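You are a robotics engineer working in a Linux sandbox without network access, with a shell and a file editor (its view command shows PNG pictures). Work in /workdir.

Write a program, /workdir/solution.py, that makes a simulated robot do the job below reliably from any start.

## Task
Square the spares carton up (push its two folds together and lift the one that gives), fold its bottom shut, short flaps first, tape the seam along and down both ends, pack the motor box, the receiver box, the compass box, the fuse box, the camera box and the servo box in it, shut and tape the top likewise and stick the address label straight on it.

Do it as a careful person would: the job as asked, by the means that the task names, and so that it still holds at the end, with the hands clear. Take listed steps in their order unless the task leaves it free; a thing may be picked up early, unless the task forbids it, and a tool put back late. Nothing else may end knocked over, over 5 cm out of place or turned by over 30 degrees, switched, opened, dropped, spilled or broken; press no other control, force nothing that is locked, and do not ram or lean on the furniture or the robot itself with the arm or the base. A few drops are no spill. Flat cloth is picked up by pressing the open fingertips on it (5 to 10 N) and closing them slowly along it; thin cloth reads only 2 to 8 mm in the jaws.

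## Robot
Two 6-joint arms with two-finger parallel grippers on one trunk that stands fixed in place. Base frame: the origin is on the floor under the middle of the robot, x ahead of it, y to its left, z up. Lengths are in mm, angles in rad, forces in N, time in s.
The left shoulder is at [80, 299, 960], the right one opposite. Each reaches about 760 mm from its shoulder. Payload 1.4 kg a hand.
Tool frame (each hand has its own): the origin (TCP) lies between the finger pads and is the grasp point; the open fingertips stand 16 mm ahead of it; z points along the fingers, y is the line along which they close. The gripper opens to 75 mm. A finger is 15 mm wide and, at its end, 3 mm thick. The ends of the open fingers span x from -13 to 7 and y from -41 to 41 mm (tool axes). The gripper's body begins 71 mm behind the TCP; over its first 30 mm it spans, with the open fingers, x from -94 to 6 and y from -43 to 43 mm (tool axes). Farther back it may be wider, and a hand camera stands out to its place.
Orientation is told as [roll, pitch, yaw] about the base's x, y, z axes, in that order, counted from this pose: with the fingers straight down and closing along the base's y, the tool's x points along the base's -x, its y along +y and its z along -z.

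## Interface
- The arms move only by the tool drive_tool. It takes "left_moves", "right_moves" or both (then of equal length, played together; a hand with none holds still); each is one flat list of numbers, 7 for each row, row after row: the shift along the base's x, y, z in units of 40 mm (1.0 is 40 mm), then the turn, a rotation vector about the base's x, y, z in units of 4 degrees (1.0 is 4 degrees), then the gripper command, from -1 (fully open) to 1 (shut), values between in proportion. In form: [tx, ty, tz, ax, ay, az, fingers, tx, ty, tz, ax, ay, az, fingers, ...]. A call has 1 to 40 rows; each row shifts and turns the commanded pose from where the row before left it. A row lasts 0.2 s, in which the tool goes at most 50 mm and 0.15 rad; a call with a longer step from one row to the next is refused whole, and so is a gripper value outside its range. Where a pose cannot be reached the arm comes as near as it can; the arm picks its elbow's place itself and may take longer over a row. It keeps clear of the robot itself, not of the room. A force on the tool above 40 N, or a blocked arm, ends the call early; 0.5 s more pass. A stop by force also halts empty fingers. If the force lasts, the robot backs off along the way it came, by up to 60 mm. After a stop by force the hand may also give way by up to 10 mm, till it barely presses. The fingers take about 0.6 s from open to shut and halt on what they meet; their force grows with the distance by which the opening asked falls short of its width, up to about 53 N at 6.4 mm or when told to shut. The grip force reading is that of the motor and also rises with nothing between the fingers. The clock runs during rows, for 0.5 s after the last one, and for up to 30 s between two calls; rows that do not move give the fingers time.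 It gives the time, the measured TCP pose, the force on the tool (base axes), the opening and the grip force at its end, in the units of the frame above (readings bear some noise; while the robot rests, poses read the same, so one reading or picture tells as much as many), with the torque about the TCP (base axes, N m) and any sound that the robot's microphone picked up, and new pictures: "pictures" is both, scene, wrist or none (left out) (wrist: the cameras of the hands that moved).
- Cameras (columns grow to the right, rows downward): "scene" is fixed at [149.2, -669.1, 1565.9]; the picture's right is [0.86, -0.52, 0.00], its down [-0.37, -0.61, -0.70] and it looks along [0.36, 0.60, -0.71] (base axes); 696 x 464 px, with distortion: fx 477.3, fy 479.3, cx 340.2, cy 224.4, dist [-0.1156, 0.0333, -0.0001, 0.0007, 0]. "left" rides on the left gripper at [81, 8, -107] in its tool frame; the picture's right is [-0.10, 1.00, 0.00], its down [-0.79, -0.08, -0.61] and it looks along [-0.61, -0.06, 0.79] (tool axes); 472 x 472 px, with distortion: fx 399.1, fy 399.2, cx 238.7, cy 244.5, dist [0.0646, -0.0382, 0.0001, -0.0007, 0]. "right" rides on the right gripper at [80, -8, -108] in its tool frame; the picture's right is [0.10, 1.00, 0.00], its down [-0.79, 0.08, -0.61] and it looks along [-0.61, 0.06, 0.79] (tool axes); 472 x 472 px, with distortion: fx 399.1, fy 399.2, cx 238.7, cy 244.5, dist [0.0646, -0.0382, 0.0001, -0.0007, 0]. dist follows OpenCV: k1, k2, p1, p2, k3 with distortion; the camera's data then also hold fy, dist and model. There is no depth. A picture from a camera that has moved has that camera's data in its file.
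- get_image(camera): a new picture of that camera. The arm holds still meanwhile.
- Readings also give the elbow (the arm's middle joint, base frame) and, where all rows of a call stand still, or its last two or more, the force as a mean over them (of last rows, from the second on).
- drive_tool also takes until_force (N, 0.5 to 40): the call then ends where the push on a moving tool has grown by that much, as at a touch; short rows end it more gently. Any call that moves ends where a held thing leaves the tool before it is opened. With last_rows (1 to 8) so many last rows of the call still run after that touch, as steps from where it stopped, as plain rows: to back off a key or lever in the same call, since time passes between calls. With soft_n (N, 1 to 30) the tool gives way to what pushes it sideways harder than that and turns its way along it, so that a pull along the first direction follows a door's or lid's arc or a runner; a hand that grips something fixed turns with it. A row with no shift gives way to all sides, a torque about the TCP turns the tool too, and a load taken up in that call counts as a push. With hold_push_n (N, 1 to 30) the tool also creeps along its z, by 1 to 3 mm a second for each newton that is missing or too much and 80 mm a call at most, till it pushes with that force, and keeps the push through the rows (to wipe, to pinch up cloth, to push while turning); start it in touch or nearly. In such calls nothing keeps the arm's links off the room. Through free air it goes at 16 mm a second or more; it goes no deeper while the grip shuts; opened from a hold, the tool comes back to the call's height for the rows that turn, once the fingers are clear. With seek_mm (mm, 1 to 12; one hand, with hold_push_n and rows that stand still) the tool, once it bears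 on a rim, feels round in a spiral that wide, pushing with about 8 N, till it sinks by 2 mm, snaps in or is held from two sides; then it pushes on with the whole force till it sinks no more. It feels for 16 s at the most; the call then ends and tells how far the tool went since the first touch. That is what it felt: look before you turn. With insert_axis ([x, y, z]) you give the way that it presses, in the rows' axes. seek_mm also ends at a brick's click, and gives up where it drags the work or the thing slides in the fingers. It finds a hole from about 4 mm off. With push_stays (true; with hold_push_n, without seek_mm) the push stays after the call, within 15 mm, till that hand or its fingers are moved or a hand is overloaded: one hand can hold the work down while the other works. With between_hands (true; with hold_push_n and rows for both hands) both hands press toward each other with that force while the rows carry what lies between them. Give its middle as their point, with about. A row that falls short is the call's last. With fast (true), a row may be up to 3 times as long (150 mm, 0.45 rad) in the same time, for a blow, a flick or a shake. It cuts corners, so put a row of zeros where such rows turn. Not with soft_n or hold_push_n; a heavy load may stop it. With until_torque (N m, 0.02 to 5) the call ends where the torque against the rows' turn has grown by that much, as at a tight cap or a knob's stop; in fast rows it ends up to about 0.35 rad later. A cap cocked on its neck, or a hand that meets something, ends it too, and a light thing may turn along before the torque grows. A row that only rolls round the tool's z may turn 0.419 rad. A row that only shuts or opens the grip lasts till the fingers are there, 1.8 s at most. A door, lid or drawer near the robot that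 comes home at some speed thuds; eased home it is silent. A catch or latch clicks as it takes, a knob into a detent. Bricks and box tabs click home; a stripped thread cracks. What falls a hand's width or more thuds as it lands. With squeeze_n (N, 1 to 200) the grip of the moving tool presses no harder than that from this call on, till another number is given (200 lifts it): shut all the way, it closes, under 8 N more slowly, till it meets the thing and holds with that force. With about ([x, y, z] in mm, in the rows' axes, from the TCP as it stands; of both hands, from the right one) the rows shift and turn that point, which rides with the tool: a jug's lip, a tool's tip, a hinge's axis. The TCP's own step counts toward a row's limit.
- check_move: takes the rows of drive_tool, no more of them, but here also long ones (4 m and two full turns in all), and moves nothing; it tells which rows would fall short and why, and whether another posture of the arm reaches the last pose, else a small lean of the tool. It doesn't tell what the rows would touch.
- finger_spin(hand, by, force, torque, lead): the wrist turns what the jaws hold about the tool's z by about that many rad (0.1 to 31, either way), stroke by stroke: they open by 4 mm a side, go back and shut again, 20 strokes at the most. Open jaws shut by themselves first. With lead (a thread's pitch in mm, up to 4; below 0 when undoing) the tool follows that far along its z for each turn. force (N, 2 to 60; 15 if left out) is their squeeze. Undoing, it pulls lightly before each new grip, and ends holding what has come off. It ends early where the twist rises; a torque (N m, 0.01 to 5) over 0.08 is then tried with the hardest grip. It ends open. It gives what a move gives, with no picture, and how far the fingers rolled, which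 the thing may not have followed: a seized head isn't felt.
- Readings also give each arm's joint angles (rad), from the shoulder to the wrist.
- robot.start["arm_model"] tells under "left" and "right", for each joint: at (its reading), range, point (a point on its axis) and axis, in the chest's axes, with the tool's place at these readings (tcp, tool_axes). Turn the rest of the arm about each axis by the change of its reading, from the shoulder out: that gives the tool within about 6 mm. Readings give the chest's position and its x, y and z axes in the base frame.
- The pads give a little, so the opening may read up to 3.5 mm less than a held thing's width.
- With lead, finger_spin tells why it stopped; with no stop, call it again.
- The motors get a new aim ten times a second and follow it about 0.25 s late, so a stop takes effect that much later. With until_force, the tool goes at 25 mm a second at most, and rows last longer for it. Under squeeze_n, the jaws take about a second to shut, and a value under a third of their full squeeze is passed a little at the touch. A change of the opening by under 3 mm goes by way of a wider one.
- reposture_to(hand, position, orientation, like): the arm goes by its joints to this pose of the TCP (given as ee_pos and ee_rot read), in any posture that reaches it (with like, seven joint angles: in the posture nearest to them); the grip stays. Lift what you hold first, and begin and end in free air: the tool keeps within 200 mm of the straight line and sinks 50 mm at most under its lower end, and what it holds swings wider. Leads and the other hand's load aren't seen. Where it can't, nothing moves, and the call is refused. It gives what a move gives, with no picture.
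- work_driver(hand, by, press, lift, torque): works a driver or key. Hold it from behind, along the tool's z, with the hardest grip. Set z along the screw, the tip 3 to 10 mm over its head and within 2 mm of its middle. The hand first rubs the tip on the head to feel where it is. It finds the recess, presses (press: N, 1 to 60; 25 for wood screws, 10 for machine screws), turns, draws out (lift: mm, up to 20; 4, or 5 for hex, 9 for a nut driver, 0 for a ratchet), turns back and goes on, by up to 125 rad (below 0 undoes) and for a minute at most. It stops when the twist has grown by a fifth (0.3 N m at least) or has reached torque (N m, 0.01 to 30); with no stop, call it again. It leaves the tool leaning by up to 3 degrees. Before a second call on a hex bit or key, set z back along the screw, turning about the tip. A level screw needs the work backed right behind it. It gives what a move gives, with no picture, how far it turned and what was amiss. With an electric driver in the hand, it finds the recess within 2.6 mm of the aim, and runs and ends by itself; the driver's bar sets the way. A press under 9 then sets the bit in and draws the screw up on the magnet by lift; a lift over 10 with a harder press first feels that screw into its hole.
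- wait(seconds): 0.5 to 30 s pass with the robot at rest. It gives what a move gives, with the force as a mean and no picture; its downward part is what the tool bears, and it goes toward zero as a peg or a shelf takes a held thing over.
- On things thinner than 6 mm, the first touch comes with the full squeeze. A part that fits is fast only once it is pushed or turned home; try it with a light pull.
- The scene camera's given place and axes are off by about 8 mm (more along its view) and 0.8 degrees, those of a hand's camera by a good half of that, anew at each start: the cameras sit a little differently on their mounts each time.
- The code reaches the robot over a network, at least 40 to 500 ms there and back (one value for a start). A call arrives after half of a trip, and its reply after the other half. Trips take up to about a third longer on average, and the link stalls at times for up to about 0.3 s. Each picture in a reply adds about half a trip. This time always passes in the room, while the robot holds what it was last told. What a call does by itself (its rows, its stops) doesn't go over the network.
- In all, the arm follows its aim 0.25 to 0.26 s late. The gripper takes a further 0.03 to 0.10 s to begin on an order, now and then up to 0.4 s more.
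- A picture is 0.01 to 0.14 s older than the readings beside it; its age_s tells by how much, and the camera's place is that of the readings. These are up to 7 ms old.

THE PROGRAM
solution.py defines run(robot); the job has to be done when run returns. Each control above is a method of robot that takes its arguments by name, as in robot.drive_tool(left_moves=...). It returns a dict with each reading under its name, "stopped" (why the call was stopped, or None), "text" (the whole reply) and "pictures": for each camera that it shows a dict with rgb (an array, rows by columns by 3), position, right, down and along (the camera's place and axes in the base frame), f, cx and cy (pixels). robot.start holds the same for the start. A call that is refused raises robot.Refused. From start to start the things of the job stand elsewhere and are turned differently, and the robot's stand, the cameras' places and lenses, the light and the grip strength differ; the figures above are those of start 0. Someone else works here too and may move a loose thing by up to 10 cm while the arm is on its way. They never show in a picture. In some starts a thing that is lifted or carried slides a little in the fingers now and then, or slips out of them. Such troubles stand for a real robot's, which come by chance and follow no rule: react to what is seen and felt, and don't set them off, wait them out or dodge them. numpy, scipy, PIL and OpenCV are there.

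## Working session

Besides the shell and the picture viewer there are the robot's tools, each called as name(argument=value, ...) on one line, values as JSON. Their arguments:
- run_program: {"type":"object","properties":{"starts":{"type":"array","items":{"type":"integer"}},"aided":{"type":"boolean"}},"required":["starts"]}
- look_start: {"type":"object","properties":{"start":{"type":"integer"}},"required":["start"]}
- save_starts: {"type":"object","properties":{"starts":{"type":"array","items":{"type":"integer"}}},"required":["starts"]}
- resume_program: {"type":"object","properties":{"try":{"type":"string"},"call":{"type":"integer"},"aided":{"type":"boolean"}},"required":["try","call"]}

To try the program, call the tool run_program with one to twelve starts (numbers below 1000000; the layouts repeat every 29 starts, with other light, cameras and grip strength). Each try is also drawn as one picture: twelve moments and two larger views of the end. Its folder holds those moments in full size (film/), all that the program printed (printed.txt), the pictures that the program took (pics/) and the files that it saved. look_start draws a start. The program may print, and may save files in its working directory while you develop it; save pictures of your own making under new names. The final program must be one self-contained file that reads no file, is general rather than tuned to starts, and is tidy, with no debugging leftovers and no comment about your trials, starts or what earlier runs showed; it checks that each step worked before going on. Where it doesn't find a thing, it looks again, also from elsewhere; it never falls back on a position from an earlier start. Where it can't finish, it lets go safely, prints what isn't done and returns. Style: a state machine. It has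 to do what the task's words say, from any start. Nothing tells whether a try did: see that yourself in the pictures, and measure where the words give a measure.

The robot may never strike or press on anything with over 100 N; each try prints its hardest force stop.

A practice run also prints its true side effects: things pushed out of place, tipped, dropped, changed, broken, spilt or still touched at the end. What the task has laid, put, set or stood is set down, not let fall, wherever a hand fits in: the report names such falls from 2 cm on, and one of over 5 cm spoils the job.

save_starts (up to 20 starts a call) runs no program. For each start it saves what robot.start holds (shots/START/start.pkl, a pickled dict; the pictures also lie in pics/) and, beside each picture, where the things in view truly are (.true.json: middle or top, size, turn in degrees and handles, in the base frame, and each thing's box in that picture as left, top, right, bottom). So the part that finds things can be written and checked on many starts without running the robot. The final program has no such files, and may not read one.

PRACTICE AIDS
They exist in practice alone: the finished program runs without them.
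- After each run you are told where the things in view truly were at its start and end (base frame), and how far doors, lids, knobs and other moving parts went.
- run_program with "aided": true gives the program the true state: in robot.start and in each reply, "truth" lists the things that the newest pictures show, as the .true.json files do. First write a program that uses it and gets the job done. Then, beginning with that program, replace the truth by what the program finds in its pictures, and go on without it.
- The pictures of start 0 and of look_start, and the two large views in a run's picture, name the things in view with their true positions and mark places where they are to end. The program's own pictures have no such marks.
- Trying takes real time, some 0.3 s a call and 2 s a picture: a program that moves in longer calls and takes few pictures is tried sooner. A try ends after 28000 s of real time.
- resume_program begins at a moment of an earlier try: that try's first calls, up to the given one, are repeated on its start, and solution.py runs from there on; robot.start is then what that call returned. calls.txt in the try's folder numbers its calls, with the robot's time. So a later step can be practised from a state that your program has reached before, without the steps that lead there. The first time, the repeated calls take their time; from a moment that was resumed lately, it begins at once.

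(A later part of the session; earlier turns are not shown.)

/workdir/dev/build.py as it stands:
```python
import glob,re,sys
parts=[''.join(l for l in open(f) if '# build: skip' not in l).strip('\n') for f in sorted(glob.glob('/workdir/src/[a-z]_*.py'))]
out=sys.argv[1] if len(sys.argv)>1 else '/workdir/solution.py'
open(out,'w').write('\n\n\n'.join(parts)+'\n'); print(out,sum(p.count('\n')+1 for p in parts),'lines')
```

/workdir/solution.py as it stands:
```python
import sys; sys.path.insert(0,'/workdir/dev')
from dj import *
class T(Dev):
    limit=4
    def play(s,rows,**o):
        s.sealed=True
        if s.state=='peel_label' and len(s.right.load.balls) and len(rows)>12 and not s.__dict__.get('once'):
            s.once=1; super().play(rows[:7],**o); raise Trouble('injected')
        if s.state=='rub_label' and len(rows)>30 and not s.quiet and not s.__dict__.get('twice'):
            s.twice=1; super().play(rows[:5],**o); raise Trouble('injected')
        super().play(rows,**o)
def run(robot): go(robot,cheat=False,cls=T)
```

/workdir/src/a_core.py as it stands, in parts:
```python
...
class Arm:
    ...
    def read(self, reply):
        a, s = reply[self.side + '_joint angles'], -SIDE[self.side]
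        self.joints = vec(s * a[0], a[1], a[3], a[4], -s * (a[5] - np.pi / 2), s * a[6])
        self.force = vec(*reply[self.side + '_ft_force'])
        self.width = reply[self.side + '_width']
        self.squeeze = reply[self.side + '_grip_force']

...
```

```bash
cd /workdir; python3 dev/build.py; cp solution.py solution_090.py; rm -rf src_090; cp -r src src_090; grep "==\|see\|labelfit\|!!" runs/089_start220/log.txt | cut -c1-150; python3 -c "import ast;ast.parse(open('solution.py').read())"; head -30 solution.py
```

```text
/workdir/solution.py 2065 lines
== peel_label #580 t=1118
 see[582, 583] feeder[384 -390 815] y4 d[2 -2 0]+0 sup0.86/182
!! TROUBLE injected
== peel_label #601 t=1157
== offer_label #602 t=1158
 labelfit sup0.99/83 [0 -5 -9]
== rub_label #608 t=1170
!! TROUBLE injected
== offer_label #626 t=1199
 labelfit sup0.11/83 [0 -7 3]
 labelfit sup0.23/79 [-14 -7 6]
 labelfit sup0.19/77 [5 -2 2]
 see[640, 641] label[383 54 845] y69 d[2 -2 -1]-0 sup1.00/49
== rub_label #642 t=1226
== check_label #648 t=1245
 see[650, 652, 653] carton[435 52 792] D66 sh88 fl[86 89 90 90 88 92 88 93] d[0 1 0]+0 true sh88 fl[. . . . 90 96 90 94] sup0.93/237
 see[655, 656] label[400 47 845] y63 d[1 -1 -1]-1 sup1.00/35
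== end #658 t=1260
"""Erects, packs, tapes and labels the spares carton with two soft arms. Lengths in mm, forces in N."""
import re
from collections import Counter
from contextlib import suppress
from dataclasses import dataclass, field, replace
from functools import cached_property
from itertools import product

import cv2
import numpy as np
from numpy import cos, sin, radians as rad
from numpy.linalg import norm
from scipy.ndimage import map_coordinates
from scipy.optimize import least_squares
from scipy.spatial.transform import Rotation

# ---------------------------------------------------------------- geometry

X, Y, Z = np.eye(3)
SIDE = {'left': 1.0, 'right': -1.0}
OTHER = {'left': 'right', 'right': 'left'}
TABLE = 740.0


class Trouble(Exception):
    """A step did not work out."""


def vec(*values):
    return np.array(values, float)
```

run_program(starts=[232,233,234,235,236,237,238,239,240,241])

```text
start 232: the program ran to its end; ended at 1101 s after 591 calls; force stops 0; side effects: none; picture: runs/090_start232/film.png
truly, at the start (base frame, mm): spares carton middle [465.0, 122.0, 742.0], turned -81.0 degrees; motor box middle [559.0, 411.0, 759.0], turned -7.0 degrees; spares carton inside top [421.0, 115.0, 823.0], turned -81.0 degrees; receiver box middle [473.0, 306.0, 752.0], turned -152.0 degrees; compass box middle [708.0, 99.0, 754.0], turned 151.0 degrees; fuse box middle [570.0, 327.0, 753.0], turned 9.0 degrees; camera box middle [689.0, 471.0, 758.0], turned 60.0 degrees; servo box middle [639.0, 235.0, 754.0], turned -5.0 degrees; address label middle [529.0, -457.0, 815.0], turned -121.0 degrees; spares carton back bottom flap middle [401.0, -51.0, 751.0], turned to 0.0 degrees (shut 90.0, open 0.0); spares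 carton right bottom flap middle [410.0, -80.0, 745.0], turned to -0.0 degrees (shut 90.0, open 0.0); spares carton left bottom flap middle [374.0, 137.0, 748.0], turned to 0.0 degrees (shut 90.0, open 0.0); spares carton front bottom flap middle [375.0, 107.0, 742.0], turned to 0.0 degrees (shut 90.0, open 0.0); spares carton left wall middle [460.0, 151.0, 748.0], turned to 2.0 degrees (shut 90.0, open 0.0); spares carton back wall middle [491.0, -36.0, 751.0], turned to 178.0 degrees (shut 90.0, open 0.0); spares carton right wall middle [496.0, -66.0, 745.0], turned to 2.0 degrees (shut 90.0, open 0.0)
truly, at the end (base frame, mm): spares carton middle [528.0, 47.0, 792.0], turned -84.0 degrees; address label middle [420.0, 20.0, 845.0], turned 8.0 degrees; label feeder middle [551.0, -471.0, 777.0], turned -121.0 degrees; spares carton left wall middle [434.0, 147.0, 792.0], turned to 87.7 degrees (shut 90.0, open 0.0); spares carton left top flap middle [440.0, 106.0, 836.0], turned to 94.2 degrees (shut 90.0, open 0.0); red tape gun middle [551.0, -270.0, 769.0], turned 10.0 degrees; spares carton left bottom flap middle [440.0, 106.0, 745.0], turned to 89.7 degrees (shut 90.0, open 0.0); spares carton right wall middle [458.0, -76.0, 792.0], turned to 87.7 degrees (shut 90.0, open 0.0); spares carton back top flap middle [406.0, 28.0, 843.0], turned to 90.2 degrees (shut 90.0, open 0.0); spares carton right top flap middle [453.0, -36.0, 836.0], turned to 94.3 degrees (shut 90.0, open 0.0); spares carton back wall middle [366.0, 24.0, 792.0], turned to 92.3 degrees (shut 90.0, open 0.0); spares carton front top flap middle [487.0, 43.0, 843.0], turned to 90.3 degrees (shut 90.0, open 0.0)
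truly, parts that move: spares carton back bottom flap turns from 90 (shut) to 0 (open) degrees: 0 at the start, -0.8 to 90.5 on the way, 90 at the end; spares carton right bottom flap turns from 90 (shut) to 0 (open) degrees: -0 at the start, -0 to 172 on the way, 89.8 at the end; spares carton left bottom flap turns from 90 (shut) to 0 (open) degrees: 0 at the start, 0 to 172 on the way, 89.7 at the end; spares carton front bottom flap turns from 90 (shut) to 0 (open) degrees: 0 at the start, -1.5 to 90.4 on the way, 90 at the end; spares carton left wall turns from 90 (shut) to 0 (open) degrees: 2 at the start, 2 to 135 on the way, 87.7 at the end; spares carton back wall turns from 90 (shut) to 0 (open) degrees: 178 at the start, 45 to 178 on the way, 92.3 at the end; spares carton right wall turns from 90 (shut) to 0 (open) degrees: 2 at the start, 2 to 135 on the way, 87.7 at the end; spares carton left top flap turns from 90 (shut) to 0 (open) degrees: 0 at the start, -113.7 to 172 on the way, 94.2 at the end

start 233: the program ran to its end; ended at 1154 s after 583 calls; force stops 0; side effects: none; picture: runs/090_start233/film.png
truly, at the start (base frame, mm): motor box middle [462.0, 337.0, 759.0], turned -79.0 degrees; spares carton inside top [461.0, 127.0, 823.0], turned -102.0 degrees; receiver box middle [564.0, 432.0, 752.0], turned 179.0 degrees; compass box middle [555.0, 529.0, 754.0], turned 123.0 degrees; fuse box middle [488.0, 444.0, 753.0], turned -124.0 degrees; camera box middle [383.0, 482.0, 758.0], turned 82.0 degrees; servo box middle [625.0, 289.0, 754.0], turned -67.0 degrees; address label middle [600.0, -447.0, 815.0], turned -113.0 degrees; spares carton back bottom flap middle [381.0, -20.0, 751.0], turned to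 0.0 degrees (shut 90.0, open 0.0); spares carton right bottom flap middle [379.0, -50.0, 745.0], turned to -0.0 degrees (shut 90.0, open 0.0); spares carton front bottom flap middle [416.0, 137.0, 742.0], turned to 0.0 degrees (shut 90.0, open 0.0); spares carton left bottom flap middle [426.0, 165.0, 748.0], turned to 0.0 degrees (shut 90.0, open 0.0); spares carton back wall middle [470.0, -39.0, 751.0], turned to 178.0 degrees (shut 90.0, open 0.0); spares carton right wall middle [464.0, -69.0, 745.0], turned to 2.0 degrees (shut 90.0, open 0.0); spares carton left wall middle [511.0, 146.0, 748.0], turned to 2.0 degrees (shut 90.0, open 0.0); spares carton back top flap middle [560.0, -59.0, 751.0], turned to 0.0 degrees (shut 90.0, open 0.0)
truly, at the end (base frame, mm): spares carton middle [525.0, 26.0, 792.0], turned -96.0 degrees; address label middle [408.0, 22.0, 845.0], turned -6.0 degrees; red tape gun middle [501.0, -273.0, 769.0], turned 10.0 degrees; spares carton left wall middle [455.0, 143.0, 792.0], turned to 87.7 degrees (shut 90.0, open 0.0); spares carton left top flap middle [453.0, 102.0, 836.0], turned to 94.7 degrees (shut 90.0, open 0.0); spares carton right wall middle [432.0, -80.0, 792.0], turned to 87.7 degrees (shut 90.0, open 0.0); label feeder middle [624.0, -458.0, 777.0], turned -111.0 degrees; spares carton back top flap middle [402.0, 33.0, 843.0], turned to 90.2 degrees (shut 90.0, open 0.0); spares carton back wall middle [362.0, 37.0, 792.0], turned to 92.3 degrees (shut 90.0, open 0.0); spares carton right top flap middle [435.0, -39.0, 836.0], turned to 94.4 degrees (shut 90.0, open 0.0)
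truly, parts that move: spares carton back bottom flap turns from 90 (shut) to 0 (open) degrees: 0 at the start, -0.1 to 90.4 on the way, 90 at the end; spares carton right bottom flap turns from 90 (shut) to 0 (open) degrees: -0 at the start, -0 to 172 on the way, 89.7 at the end; spares carton front bottom flap turns from 90 (shut) to 0 (open) degrees: 0 at the start, 0 to 90.4 on the way, 90 at the end; spares carton left bottom flap turns from 90 (shut) to 0 (open) degrees: 0 at the start, 0 to 172 on the way, 89.8 at the end; spares carton back wall turns from 90 (shut) to 0 (open) degrees: 178 at the start, 45 to 178 on the way, 92.3 at the end; spares carton right wall turns from 90 (shut) to 0 (open) degrees: 2 at the start, 2 to 135 on the way, 87.7 at the end; spares carton left wall turns from 90 (shut) to 0 (open) degrees: 2 at the start, 2 to 135 on the way, 87.7 at the end; spares carton back top flap turns from 90 (shut) to 0 (open) degrees: 0 at the start, 0 to 90.4 on the way, 90.2 at the end

start 234: the program ran to its end; ended at 1156 s after 630 calls; force stops 0; side effects: none; picture: runs/090_start234/film.png
truly, at the start (base frame, mm): spares carton middle [505.0, 74.0, 742.0], turned -84.0 degrees; motor box middle [395.0, 270.0, 759.0], turned 100.0 degrees; spares carton inside top [461.0, 70.0, 823.0], turned -84.0 degrees; receiver box middle [543.0, 374.0, 752.0], turned -1.0 degrees; compass box middle [474.0, 282.0, 754.0], turned 163.0 degrees; fuse box middle [568.0, 254.0, 753.0], turned 117.0 degrees; camera box middle [663.0, 248.0, 758.0], turned -13.0 degrees; servo box middle [673.0, 369.0, 754.0], turned 74.0 degrees; address label middle [626.0, -447.0, 815.0], turned -93.0 degrees; spares carton back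 bottom flap middle [431.0, -94.0, 751.0], turned to 0.0 degrees (shut 90.0, open 0.0); spares carton right bottom flap middle [438.0, -124.0, 745.0], turned to -0.0 degrees (shut 90.0, open 0.0); spares carton front bottom flap middle [414.0, 65.0, 742.0], turned to 0.0 degrees (shut 90.0, open 0.0); spares carton left bottom flap middle [415.0, 95.0, 748.0], turned to 0.0 degrees (shut 90.0, open 0.0); spares carton back wall middle [522.0, -85.0, 751.0], turned to 178.0 degrees (shut 90.0, open 0.0); spares carton left wall middle [502.0, 104.0, 748.0], turned to 2.0 degrees (shut 90.0, open 0.0); red tape gun middle [502.0, -271.0, 769.0], turned 10.0 degrees
truly, at the end (base frame, mm): spares carton middle [527.0, 31.0, 792.0], turned -94.0 degrees; address label middle [417.0, 21.0, 845.0], turned -5.0 degrees; red tape gun middle [499.0, -273.0, 769.0], turned 10.0 degrees; spares carton left wall middle [453.0, 145.0, 792.0], turned to 87.7 degrees (shut 90.0, open 0.0); spares carton left top flap middle [451.0, 104.0, 836.0], turned to 94.4 degrees (shut 90.0, open 0.0); spares carton right wall middle [437.0, -78.0, 792.0], turned to 87.7 degrees (shut 90.0, open 0.0); spares carton back top flap middle [403.0, 33.0, 843.0], turned to 90.2 degrees (shut 90.0, open 0.0); spares carton back wall middle [363.0, 36.0, 792.0], turned to 92.3 degrees (shut 90.0, open 0.0); spares carton right top flap middle [438.0, -38.0, 835.0], turned to 95.4 degrees (shut 90.0, open 0.0); label feeder middle [651.0, -449.0, 777.0], turned -93.0 degrees
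truly, parts that move: spares carton back bottom flap turns from 90 (shut) to 0 (open) degrees: 0 at the start, 0 to 90.4 on the way, 90 at the end; spares carton right bottom flap turns from 90 (shut) to 0 (open) degrees: -0 at the start, -0 to 172 on the way, 89.8 at the end; spares carton front bottom flap turns from 90 (shut) to 0 (open) degrees: 0 at the start, 0 to 90.4 on the way, 90 at the end; spares carton left bottom flap turns from 90 (shut) to 0 (open) degrees: 0 at the start, 0 to 172 on the way, 89.8 at the end; spares carton back wall turns from 90 (shut) to 0 (open) degrees: 178 at the start, 45 to 178 on the way, 92.3 at the end; spares carton left wall turns from 90 (shut) to 0 (open) degrees: 2 at the start, 2 to 135 on the way, 87.7 at the end; spares carton left top flap turns from 90 (shut) to 0 (open) degrees: 0 at the start, -113.4 to 172 on the way, 94.4 at the end; spares carton front top flap turns from 90 (shut) to 0 (open) degrees: 0 at the start, -1.7 to 90.4 on the way, 90.3 at the end

start 235: the program ran to its end; ended at 1098 s after 556 calls; force stops 0; side effects: none; picture: runs/090_start235/film.png
truly, at the start (base frame, mm): spares carton middle [400.0, 89.0, 742.0], turned -118.0 degrees; motor box middle [319.0, 295.0, 759.0], turned 159.0 degrees; spares carton inside top [360.0, 109.0, 823.0], turned -118.0 degrees; receiver box middle [482.0, 380.0, 752.0], turned -131.0 degrees; compass box middle [305.0, 372.0, 754.0], turned 175.0 degrees; fuse box middle [567.0, 317.0, 753.0], turned 10.0 degrees; camera box middle [324.0, 502.0, 758.0], turned -67.0 degrees; servo box middle [565.0, 213.0, 754.0], turned 94.0 degrees; address label middle [446.0, -441.0, 815.0], turned -119.0 degrees; spares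 carton back bottom flap middle [244.0, -11.0, 751.0], turned to 0.0 degrees (shut 90.0, open 0.0); spares carton back wall middle [325.0, -53.0, 751.0], turned to 178.0 degrees (shut 90.0, open 0.0); spares carton back top flap middle [406.0, -95.0, 751.0], turned to 0.0 degrees (shut 90.0, open 0.0); spares carton front bottom flap middle [319.0, 131.0, 742.0], turned to 0.0 degrees (shut 90.0, open 0.0); spares carton left bottom flap middle [336.0, 156.0, 748.0], turned to 0.0 degrees (shut 90.0, open 0.0); spares carton left wall middle [414.0, 115.0, 748.0], turned to 2.0 degrees (shut 90.0, open 0.0); spares carton front top flap middle [480.0, 46.0, 742.0], turned to 0.0 degrees (shut 90.0, open 0.0)
truly, at the end (base frame, mm): spares carton middle [528.0, 58.0, 792.0], turned -78.0 degrees; address label middle [422.0, 19.0, 845.0], turned 12.0 degrees; label feeder middle [469.0, -453.0, 777.0], turned -120.0 degrees; red tape gun middle [413.0, -272.0, 769.0], turned 10.0 degrees; spares carton left wall middle [426.0, 148.0, 792.0], turned to 87.6 degrees (shut 90.0, open 0.0); spares carton left top flap middle [436.0, 109.0, 836.0], turned to 94.6 degrees (shut 90.0, open 0.0); spares carton back top flap middle [409.0, 27.0, 843.0], turned to 90.2 degrees (shut 90.0, open 0.0); spares carton front top flap middle [488.0, 50.0, 843.0], turned to 90.3 degrees (shut 90.0, open 0.0); spares carton right wall middle [471.0, -71.0, 792.0], turned to 87.6 degrees (shut 90.0, open 0.0); spares carton back wall middle [369.0, 19.0, 792.0], turned to 92.4 degrees (shut 90.0, open 0.0); spares carton right top flap middle [462.0, -31.0, 836.0], turned to 95.0 degrees (shut 90.0, open 0.0)
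truly, parts that move: spares carton back bottom flap turns from 90 (shut) to 0 (open) degrees: 0 at the start, 0 to 90.4 on the way, 90 at the end; spares carton back wall turns from 90 (shut) to 0 (open) degrees: 178 at the start, 45 to 178 on the way, 92.4 at the end; spares carton back top flap turns from 90 (shut) to 0 (open) degrees: 0 at the start, -0.7 to 90.5 on the way, 90.2 at the end; spares carton front bottom flap turns from 90 (shut) to 0 (open) degrees: 0 at the start, 0 to 90.4 on the way, 90 at the end; spares carton left bottom flap turns from 90 (shut) to 0 (open) degrees: 0 at the start, 0 to 172 on the way, 89.7 at the end; spares carton left wall turns from 90 (shut) to 0 (open) degrees: 2 at the start, 2 to 135 on the way, 87.6 at the end; spares carton front top flap turns from 90 (shut) to 0 (open) degrees: 0 at the start, 0 to 90.4 on the way, 90.3 at the end; spares carton left top flap turns from 90 (shut) to 0 (open) degrees: 0 at the start, -114.7 to 172 on the way, 94.6 at the end

start 236: the program ran to its end; ended at 1211 s after 594 calls; force stops 0; side effects: none; picture: runs/090_start236/film.png
truly, at the start (base frame, mm): motor box middle [405.0, 237.0, 759.0], turned -95.0 degrees; spares carton inside top [538.0, 45.0, 823.0], turned -178.0 degrees; receiver box middle [427.0, 394.0, 752.0], turned -6.0 degrees; compass box middle [481.0, 303.0, 754.0], turned 159.0 degrees; fuse box middle [614.0, 260.0, 753.0], turned -144.0 degrees; camera box middle [655.0, 437.0, 758.0], turned 178.0 degrees; servo box middle [513.0, 436.0, 754.0], turned 140.0 degrees; address label middle [676.0, -459.0, 815.0], turned -89.0 degrees; spares carton back top flap middle [384.0, -97.0, 751.0], turned to 0.0 degrees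 (shut 90.0, open 0.0); spares carton back wall middle [381.0, -6.0, 751.0], turned to 178.0 degrees (shut 90.0, open 0.0); spares carton back bottom flap middle [377.0, 85.0, 751.0], turned to 0.0 degrees (shut 90.0, open 0.0); spares carton front top flap middle [544.0, -91.0, 742.0], turned to 0.0 degrees (shut 90.0, open 0.0); spares carton left top flap middle [574.0, -86.0, 748.0], turned to 0.0 degrees (shut 90.0, open 0.0); spares carton left wall middle [570.0, 2.0, 748.0], turned to 2.0 degrees (shut 90.0, open 0.0); red tape gun middle [502.0, -271.0, 769.0], turned 10.0 degrees; spares carton front bottom flap middle [536.0, 92.0, 742.0], turned to 0.0 degrees (shut 90.0, open 0.0)
truly, at the end (base frame, mm): spares carton middle [528.0, 27.0, 792.0], turned -96.0 degrees; address label middle [420.0, 22.0, 845.0], turned -6.0 degrees; red tape gun middle [503.0, -273.0, 769.0], turned 10.0 degrees; spares carton left wall middle [459.0, 144.0, 792.0], turned to 87.7 degrees (shut 90.0, open 0.0); spares carton left top flap middle [456.0, 104.0, 836.0], turned to 94.6 degrees (shut 90.0, open 0.0); spares carton right wall middle [434.0, -78.0, 792.0], turned to 87.7 degrees (shut 90.0, open 0.0); spares carton back top flap middle [405.0, 34.0, 843.0], turned to 90.2 degrees (shut 90.0, open 0.0); spares carton back wall middle [365.0, 39.0, 792.0], turned to 92.3 degrees (shut 90.0, open 0.0); spares carton right top flap middle [437.0, -38.0, 835.0], turned to 95.4 degrees (shut 90.0, open 0.0)
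truly, parts that move: spares carton back top flap turns from 90 (shut) to 0 (open) degrees: 0 at the start, -0.4 to 90.4 on the way, 90.2 at the end; spares carton back wall turns from 90 (shut) to 0 (open) degrees: 178 at the start, 45 to 178 on the way, 92.3 at the end; spares carton back bottom flap turns from 90 (shut) to 0 (open) degrees: 0 at the start, 0 to 90.4 on the way, 90 at the end; spares carton front top flap turns from 90 (shut) to 0 (open) degrees: 0 at the start, -1.8 to 90.4 on the way, 90.3 at the end; spares carton left top flap turns from 90 (shut) to 0 (open) degrees: 0 at the start, -113.8 to 172 on the way, 94.6 at the end; spares carton left wall turns from 90 (shut) to 0 (open) degrees: 2 at the start, 2 to 135 on the way, 87.7 at the end; spares carton front bottom flap turns from 90 (shut) to 0 (open) degrees: 0 at the start, 0 to 90.4 on the way, 90 at the end; spares carton right bottom flap turns from 90 (shut) to 0 (open) degrees: -0 at the start, -0 to 172 on the way, 89.7 at the end

start 237: the program ran to its end; ended at 1022 s after 569 calls; force stops 0; side effects: none; picture: runs/090_start237/film.png
truly, at the start (base frame, mm): spares carton middle [508.0, 184.0, 742.0], turned -69.0 degrees; motor box middle [440.0, 417.0, 759.0], turned 20.0 degrees; spares carton inside top [466.0, 168.0, 823.0], turned -69.0 degrees; receiver box middle [357.0, 441.0, 752.0], turned 153.0 degrees; compass box middle [430.0, 595.0, 754.0], turned 177.0 degrees; fuse box middle [688.0, 295.0, 753.0], turned -27.0 degrees; camera box middle [558.0, 428.0, 758.0], turned 86.0 degrees; servo box middle [659.0, 418.0, 754.0], turned 55.0 degrees; address label middle [649.0, -413.0, 815.0], turned -73.0 degrees; spares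 carton front bottom flap middle [422.0, 151.0, 742.0], turned to 0.0 degrees (shut 90.0, open 0.0); spares carton left bottom flap middle [415.0, 181.0, 748.0], turned to 0.0 degrees (shut 90.0, open 0.0); spares carton back bottom flap middle [479.0, 2.0, 751.0], turned to 0.0 degrees (shut 90.0, open 0.0); spares carton right bottom flap middle [494.0, -25.0, 745.0], turned to -0.0 degrees (shut 90.0, open 0.0); spares carton left wall middle [497.0, 212.0, 748.0], turned to 2.0 degrees (shut 90.0, open 0.0); spares carton back wall middle [565.0, 34.0, 751.0], turned to 178.0 degrees (shut 90.0, open 0.0); red tape gun middle [502.0, -221.0, 769.0], turned 10.0 degrees
truly, at the end (base frame, mm): spares carton middle [529.0, 19.0, 792.0], turned -100.0 degrees; address label middle [418.0, 19.0, 845.0], turned -10.0 degrees; spares carton left wall middle [467.0, 139.0, 792.0], turned to 87.7 degrees (shut 90.0, open 0.0); spares carton left top flap middle [461.0, 99.0, 836.0], turned to 94.0 degrees (shut 90.0, open 0.0); red tape gun middle [503.0, -220.0, 769.0], turned 10.0 degrees; spares carton right wall middle [430.0, -81.0, 792.0], turned to 87.7 degrees (shut 90.0, open 0.0); spares carton back top flap middle [407.0, 33.0, 843.0], turned to 90.2 degrees (shut 90.0, open 0.0); spares carton back wall middle [367.0, 40.0, 792.0], turned to 92.3 degrees (shut 90.0, open 0.0); spares carton right top flap middle [435.0, -41.0, 836.0], turned to 93.9 degrees (shut 90.0, open 0.0)
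truly, parts that move: spares carton front bottom flap turns from 90 (shut) to 0 (open) degrees: 0 at the start, 0 to 90.4 on the way, 90 at the end; spares carton left bottom flap turns from 90 (shut) to 0 (open) degrees: 0 at the start, 0 to 172 on the way, 89.8 at the end; spares carton back bottom flap turns from 90 (shut) to 0 (open) degrees: 0 at the start, 0 to 90.4 on the way, 90 at the end; spares carton right bottom flap turns from 90 (shut) to 0 (open) degrees: -0 at the start, -0 to 172 on the way, 89.7 at the end; spares carton left wall turns from 90 (shut) to 0 (open) degrees: 2 at the start, 2 to 135 on the way, 87.7 at the end; spares carton back wall turns from 90 (shut) to 0 (open) degrees: 178 at the start, 45 to 178 on the way, 92.3 at the end; spares carton left top flap turns from 90 (shut) to 0 (open) degrees: 0 at the start, -113.4 to 172 on the way, 94 at the end; spares carton front top flap turns from 90 (shut) to 0 (open) degrees: 0 at the start, 0 to 90.4 on the way, 90.3 at the end

start 238: the program ran to its end; ended at 1198 s after 609 calls; force stops 1, the hardest at 40 N; side effects: none; picture: runs/090_start238/film.png
truly, at the start (base frame, mm): spares carton middle [367.0, 86.0, 742.0], turned -86.0 degrees; motor box middle [259.0, 331.0, 759.0], turned -134.0 degrees; spares carton inside top [323.0, 83.0, 823.0], turned -86.0 degrees; receiver box middle [352.0, 472.0, 752.0], turned 131.0 degrees; compass box middle [486.0, 279.0, 754.0], turned 154.0 degrees; fuse box middle [442.0, 368.0, 753.0], turned -84.0 degrees; camera box middle [434.0, 460.0, 758.0], turned 172.0 degrees; servo box middle [603.0, 336.0, 754.0], turned -21.0 degrees; address label middle [503.0, -464.0, 815.0], turned -78.0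 degrees; spares carton front bottom flap middle [276.0, 81.0, 742.0], turned to 0.0 degrees (shut 90.0, open 0.0); spares carton left bottom flap middle [278.0, 111.0, 748.0], turned to 0.0 degrees (shut 90.0, open 0.0); spares carton back bottom flap middle [286.0, -79.0, 751.0], turned to 0.0 degrees (shut 90.0, open 0.0); spares carton left wall middle [365.0, 116.0, 748.0], turned to 2.0 degrees (shut 90.0, open 0.0); spares carton back wall middle [377.0, -73.0, 751.0], turned to 178.0 degrees (shut 90.0, open 0.0); spares carton left top flap middle [453.0, 122.0, 748.0], turned to 0.0 degrees (shut 90.0, open 0.0); spares carton front top flap middle [458.0, 92.0, 742.0], turned to 0.0 degrees (shut 90.0, open 0.0)
truly, at the end (base frame, mm): spares carton middle [538.0, 34.0, 792.0], turned -96.0 degrees; address label middle [428.0, 27.0, 845.0], turned -6.0 degrees; red tape gun middle [404.0, -271.0, 769.0], turned 10.0 degrees; label feeder middle [529.0, -459.0, 777.0], turned -78.0 degrees; spares carton left wall middle [469.0, 151.0, 792.0], turned to 87.7 degrees (shut 90.0, open 0.0); spares carton left top flap middle [466.0, 111.0, 836.0], turned to 94.7 degrees (shut 90.0, open 0.0); spares carton back top flap middle [415.0, 41.0, 843.0], turned to 90.2 degrees (shut 90.0, open 0.0); spares carton right wall middle [444.0, -71.0, 792.0], turned to 87.7 degrees (shut 90.0, open 0.0); spares carton back wall middle [375.0, 46.0, 792.0], turned to 92.3 degrees (shut 90.0, open 0.0); spares carton right top flap middle [447.0, -31.0, 837.0], turned to 93.3 degrees (shut 90.0, open 0.0)
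truly, parts that move: spares carton front bottom flap turns from 90 (shut) to 0 (open) degrees: 0 at the start, 0 to 90.4 on the way, 90 at the end; spares carton left bottom flap turns from 90 (shut) to 0 (open) degrees: 0 at the start, 0 to 172 on the way, 89.7 at the end; spares carton back bottom flap turns from 90 (shut) to 0 (open) degrees: 0 at the start, 0 to 90.4 on the way, 90 at the end; spares carton left wall turns from 90 (shut) to 0 (open) degrees: 2 at the start, 2 to 135 on the way, 87.7 at the end; spares carton back wall turns from 90 (shut) to 0 (open) degrees: 178 at the start, 45 to 178 on the way, 92.3 at the end; spares carton left top flap turns from 90 (shut) to 0 (open) degrees: 0 at the start, -116.4 to 172 on the way, 94.7 at the end; spares carton front top flap turns from 90 (shut) to 0 (open) degrees: 0 at the start, -4.1 to 90.4 on the way, 90.3 at the end; spares carton back top flap turns from 90 (shut) to 0 (open) degrees: 0 at the start, 0 to 90.4 on the way, 90.2 at the end
park_gun: a move ended early: stopped in row 1 (right hand): the force on the tool passed its limit at 40 N (the readings are from after the stop); the commanded pose is now the measured one

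start 239: the program ran to its end; ended at 1073 s after 566 calls; force stops 0; side effects: none; picture: runs/090_start239/film.png
truly, at the start (base frame, mm): spares carton middle [299.0, 133.0, 742.0], turned -73.0 degrees; motor box middle [476.0, 552.0, 759.0], turned -139.0 degrees; spares carton inside top [257.0, 121.0, 823.0], turned -73.0 degrees; receiver box middle [349.0, 452.0, 752.0], turned 129.0 degrees; compass box middle [554.0, 183.0, 754.0], turned 64.0 degrees; fuse box middle [513.0, 315.0, 753.0], turned -93.0 degrees; camera box middle [559.0, -8.0, 758.0], turned -17.0 degrees; servo box middle [374.0, 373.0, 754.0], turned -8.0 degrees; address label middle [477.0, -415.0, 815.0], turned -61.0 degrees; spares carton back bottom flap middle [258.0, -46.0, 751.0], turned to 0.0 degrees (shut 90.0, open 0.0); spares carton back wall middle [345.0, -20.0, 751.0], turned to 178.0 degrees (shut 90.0, open 0.0); spares carton front bottom flap middle [212.0, 107.0, 742.0], turned to 0.0 degrees (shut 90.0, open 0.0); spares carton left bottom flap middle [207.0, 137.0, 748.0], turned to 0.0 degrees (shut 90.0, open 0.0); spares carton back top flap middle [433.0, 6.0, 751.0], turned to 0.0 degrees (shut 90.0, open 0.0); spares carton left wall middle [291.0, 162.0, 748.0], turned to 2.0 degrees (shut 90.0, open 0.0); spares carton left top flap middle [375.0, 187.0, 748.0], turned to 0.0 degrees (shut 90.0, open 0.0)
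truly, at the end (base frame, mm): spares carton middle [525.0, 22.0, 792.0], turned -96.0 degrees; address label middle [409.0, 15.0, 845.0], turned -5.0 degrees; label feeder middle [499.0, -403.0, 777.0], turned -61.0 degrees; red tape gun middle [418.0, -220.0, 769.0], turned 10.0 degrees; spares carton left wall middle [454.0, 138.0, 792.0], turned to 87.7 degrees (shut 90.0, open 0.0); spares carton left top flap middle [452.0, 98.0, 836.0], turned to 94.1 degrees (shut 90.0, open 0.0); spares carton right wall middle [433.0, -84.0, 792.0], turned to 87.7 degrees (shut 90.0, open 0.0); spares carton right top flap middle [435.0, -44.0, 836.0], turned to 94.9 degrees (shut 90.0, open 0.0); spares carton back top flap middle [402.0, 28.0, 843.0], turned to 90.2 degrees (shut 90.0, open 0.0); spares carton back wall middle [362.0, 32.0, 792.0], turned to 92.3 degrees (shut 90.0, open 0.0)
truly, parts that move: spares carton back bottom flap turns from 90 (shut) to 0 (open) degrees: 0 at the start, 0 to 90.4 on the way, 90 at the end; spares carton back wall turns from 90 (shut) to 0 (open) degrees: 178 at the start, 45 to 178 on the way, 92.3 at the end; spares carton front bottom flap turns from 90 (shut) to 0 (open) degrees: 0 at the start, 0 to 90.4 on the way, 90 at the end; spares carton left bottom flap turns from 90 (shut) to 0 (open) degrees: 0 at the start, 0 to 172 on the way, 89.7 at the end; spares carton back top flap turns from 90 (shut) to 0 (open) degrees: 0 at the start, 0 to 90.4 on the way, 90.2 at the end; spares carton left wall turns from 90 (shut) to 0 (open) degrees: 2 at the start, 2 to 135 on the way, 87.7 at the end; spares carton left top flap turns from 90 (shut) to 0 (open) degrees: 0 at the start, -114.4 to 172 on the way, 94.1 at the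 end; spares carton front top flap turns from 90 (shut) to 0 (open) degrees: 0 at the start, 0 to 90.4 on the way, 90.3 at the end

start 240: the program ran to its end; ended at 1067 s after 604 calls; force stops 0; side effects: none; picture: runs/090_start240/film.png
truly, at the start (base frame, mm): spares carton middle [446.0, 35.0, 742.0], turned 21.0 degrees; motor box middle [554.0, 264.0, 759.0], turned -103.0 degrees; spares carton inside top [461.0, -7.0, 823.0], turned 21.0 degrees; receiver box middle [359.0, 256.0, 752.0], turned 112.0 degrees; compass box middle [328.0, 410.0, 754.0], turned 9.0 degrees; fuse box middle [455.0, 419.0, 753.0], turned 67.0 degrees; camera box middle [672.0, 425.0, 758.0], turned 3.0 degrees; servo box middle [456.0, 287.0, 754.0], turned -145.0 degrees; address label middle [557.0, -489.0, 815.0], turned -60.0 degrees; spares carton left bottom flap middle [448.0, -58.0, 748.0], turned to 0.0 degrees (shut 90.0, open 0.0); spares carton left wall middle [417.0, 24.0, 748.0], turned to 2.0 degrees (shut 90.0, open 0.0); spares carton front bottom flap middle [478.0, -51.0, 742.0], turned to 0.0 degrees (shut 90.0, open 0.0); spares carton left top flap middle [387.0, 106.0, 748.0], turned to 0.0 degrees (shut 90.0, open 0.0); spares carton front top flap middle [413.0, 120.0, 742.0], turned to 0.0 degrees (shut 90.0, open 0.0); spares carton back top flap middle [563.0, 177.0, 751.0], turned to 0.0 degrees (shut 90.0, open 0.0); red tape gun middle [502.0, -271.0, 769.0], turned 10.0 degrees
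truly, at the end (base frame, mm): spares carton middle [529.0, 22.0, 792.0], turned -97.0 degrees; address label middle [417.0, 17.0, 845.0], turned -8.0 degrees; red tape gun middle [513.0, -273.0, 769.0], turned 10.0 degrees; spares carton left wall middle [462.0, 141.0, 792.0], turned to 87.7 degrees (shut 90.0, open 0.0); label feeder middle [579.0, -476.0, 777.0], turned -60.0 degrees; spares carton left top flap middle [459.0, 100.0, 836.0], turned to 94.3 degrees (shut 90.0, open 0.0); spares carton right wall middle [433.0, -81.0, 792.0], turned to 87.7 degrees (shut 90.0, open 0.0); spares carton back top flap middle [407.0, 32.0, 843.0], turned to 90.2 degrees (shut 90.0, open 0.0); spares carton right top flap middle [437.0, -41.0, 836.0], turned to 95.1 degrees (shut 90.0, open 0.0); spares carton back wall middle [366.0, 37.0, 792.0], turned to 92.3 degrees (shut 90.0, open 0.0)
truly, parts that move: spares carton left bottom flap turns from 90 (shut) to 0 (open) degrees: 0 at the start, 0 to 172 on the way, 89.8 at the end; spares carton left wall turns from 90 (shut) to 0 (open) degrees: 2 at the start, 2 to 135 on the way, 87.7 at the end; spares carton front bottom flap turns from 90 (shut) to 0 (open) degrees: 0 at the start, 0 to 90.4 on the way, 90 at the end; spares carton left top flap turns from 90 (shut) to 0 (open) degrees: 0 at the start, -111.5 to 172 on the way, 94.3 at the end; spares carton front top flap turns from 90 (shut) to 0 (open) degrees: 0 at the start, 0 to 90.4 on the way, 90.3 at the end; spares carton back top flap turns from 90 (shut) to 0 (open) degrees: 0 at the start, 0 to 90.4 on the way, 90.2 at the end; spares carton right top flap turns from 90 (shut) to 0 (open) degrees: -0 at the start, -122.9 to 172 on the way, 95.1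 at the end; spares carton back wall turns from 90 (shut) to 0 (open) degrees: 178 at the start, 45 to 178 on the way, 92.3 at the end

start 241: the program ran to its end; ended at 1413 s after 681 calls; force stops 0; side effects: none; picture: runs/090_start241/film.png
truly, at the start (base frame, mm): spares carton middle [456.0, 119.0, 742.0], turned -60.0 degrees; motor box middle [700.0, 351.0, 759.0], turned -55.0 degrees; spares carton inside top [418.0, 97.0, 823.0], turned -60.0 degrees; receiver box middle [613.0, 396.0, 752.0], turned 20.0 degrees; compass box middle [702.0, 268.0, 754.0], turned -63.0 degrees; fuse box middle [352.0, 440.0, 753.0], turned 88.0 degrees; camera box middle [511.0, 343.0, 758.0], turned -123.0 degrees; servo box middle [565.0, 487.0, 754.0], turned 27.0 degrees; address label middle [591.0, -422.0, 815.0], turned -97.0 degrees; spares carton front bottom flap middle [377.0, 73.0, 742.0], turned to 0.0 degrees (shut 90.0, open 0.0); spares carton left bottom flap middle [366.0, 101.0, 748.0], turned to 0.0 degrees (shut 90.0, open 0.0); spares carton back bottom flap middle [458.0, -65.0, 751.0], turned to 0.0 degrees (shut 90.0, open 0.0); spares carton left wall middle [441.0, 145.0, 748.0], turned to 2.0 degrees (shut 90.0, open 0.0); spares carton back wall middle [537.0, -19.0, 751.0], turned to 178.0 degrees (shut 90.0, open 0.0); red tape gun middle [502.0, -221.0, 769.0], turned 10.0 degrees; spares carton left top flap middle [517.0, 189.0, 748.0], turned to 0.0 degrees (shut 90.0, open 0.0)
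truly, at the end (base frame, mm): spares carton middle [524.0, 26.0, 792.0], turned -95.0 degrees; address label middle [408.0, 17.0, 845.0], turned -4.0 degrees; spares carton left wall middle [451.0, 141.0, 792.0], turned to 87.7 degrees (shut 90.0, open 0.0); spares carton left top flap middle [449.0, 100.0, 836.0], turned to 95.0 degrees (shut 90.0, open 0.0); red tape gun middle [498.0, -222.0, 769.0], turned 10.0 degrees; label feeder middle [617.0, -425.0, 777.0], turned -97.0 degrees; spares carton right wall middle [433.0, -82.0, 792.0], turned to 87.7 degrees (shut 90.0, open 0.0); spares carton back top flap middle [401.0, 29.0, 843.0], turned to 90.2 degrees (shut 90.0, open 0.0); spares carton right top flap middle [435.0, -42.0, 836.0], turned to 94.7 degrees (shut 90.0, open 0.0); spares carton back wall middle [360.0, 33.0, 792.0], turned to 92.3 degrees (shut 90.0, open 0.0)
truly, parts that move: spares carton front bottom flap turns from 90 (shut) to 0 (open) degrees: 0 at the start, 0 to 90.5 on the way, 90.1 at the end; spares carton left bottom flap turns from 90 (shut) to 0 (open) degrees: 0 at the start, 0 to 172 on the way, 89.8 at the end; spares carton back bottom flap turns from 90 (shut) to 0 (open) degrees: 0 at the start, 0 to 90.4 on the way, 90 at the end; spares carton left wall turns from 90 (shut) to 0 (open) degrees: 2 at the start, 2 to 135 on the way, 87.7 at the end; spares carton back wall turns from 90 (shut) to 0 (open) degrees: 178 at the start, 45 to 178 on the way, 92.3 at the end; spares carton left top flap turns from 90 (shut) to 0 (open) degrees: 0 at the start, -112.9 to 172 on the way, 95 at the end; spares carton front top flap turns from 90 (shut) to 0 (open) degrees: 0 at the start, 0 to 90.4 on the way, 90.3 at the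 end; spares carton back top flap turns from 90 (shut) to 0 (open) degrees: 0 at the start, 0 to 90.4 on the way, 90.2 at the end
pack: a place is out of reach of the left arm
pack: the camera is not squarely in the jaws
pack: no room to grip the camera
```

```bash
cd /workdir; cat dev/vf.py dev/ve.py; H=190 python3 dev/vf.py 090_start{232,233,234,235,236,237,238,239,240,241}; cp v/a.png v/f.png; python3 dev/ve.py 090; cp v/a.png v/e.png
```

```text
"""proof sheet: per run bottom seam (left, right cam), packed carton, top seam (left, right), label"""
import sys,cv2,glob,re,os,numpy as np
H=int(os.environ.get('H',230)); rows=[]
for run in sys.argv[1:]:
    R=glob.glob(f'/workdir/runs/{run}*')[0]; P=sorted((int(os.path.basename(f).split('_')[0]),os.path.basename(f).split('_')[1][0],f) for f in glob.glob(R+'/pics/*.png'))
    def pat(i,s,g): return i+len(s)<=len(P) and all(P[i+k][1]==c for k,c in enumerate(s)) and all(P[i+k+1][0]-P[i+k][0] in d for k,d in enumerate(g))
    T=[i for i in range(len(P)-4) if pat(i,'rslrs',[(1,),(1,),range(14,40),(1,)])]
    after=[next(j for j in range(i+3,len(P)) if pat(j,'lrs',[(2,3),(1,)])) for i in T]
    gaps=np.diff(after); k=int(gaps.argmax()); b,t=after[k],after[-1]
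    F=[i for i in range(b,after[k+1]) if pat(i,'slrlsl',[(1,),(1,),(1,),(1,),range(5,15)])]
    tiles=[b,b-1,F[-1]+5,t,t-1,max(i for i in range(len(P)) if P[i][1]=='l')]
    ims=[cv2.resize((cv2.imread(P[i][2])[:330] if P[i][1]!='s' else cv2.imread(P[i][2])[115:275,275:504]),(H*472//330,H),interpolation=cv2.INTER_AREA) for n,i in enumerate(tiles)]
    cv2.putText(ims[0],f"{R.split('start')[1]} tapings {len(T)} packs {len(F)}",(4,16),0,.55,(0,0,255),2); rows.append(np.hstack(ims))
cv2.imwrite('/workdir/v/a.png',np.vstack(rows))
"""right end of the finished carton in the scene camera"""
import sys,cv2,glob,json,numpy as np
ims=[]
for R in sorted(glob.glob(f'/workdir/runs/{sys.argv[1]}*')):
    f=sorted(glob.glob(R+'/film/*.png'))[-1]; im=cv2.imread(f); g=sorted(glob.glob(R+'/pics/*scene*.json')); c=json.load(open(g[0])); c=c.get('camera',c) if isinstance(c.get('camera'),dict) else c
    p=(np.array([435,-10,800])-c['position'])@np.array([c['right'],c['down'],c['along']]).T; k=im.shape[1]/696; u,v=(p[:2]/p[2]*c['f']+(c['cx'],c['cy']))*k
    t=cv2.resize(cv2.getRectSubPix(im,(int(170*k),)*2,(u,v)),(320,320),interpolation=cv2.INTER_CUBIC); t=np.uint8(255*(t/255)**.7); cv2.putText(t,R.split('start')[1],(4,16),0,.55,(0,0,255),2); ims.append(t)
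ims+=[0*t]*(-len(ims)%5)
cv2.imwrite('/workdir/v/a.png',np.vstack([np.hstack(ims[i:i+5]) for i in range(0,len(ims),5)]))
```

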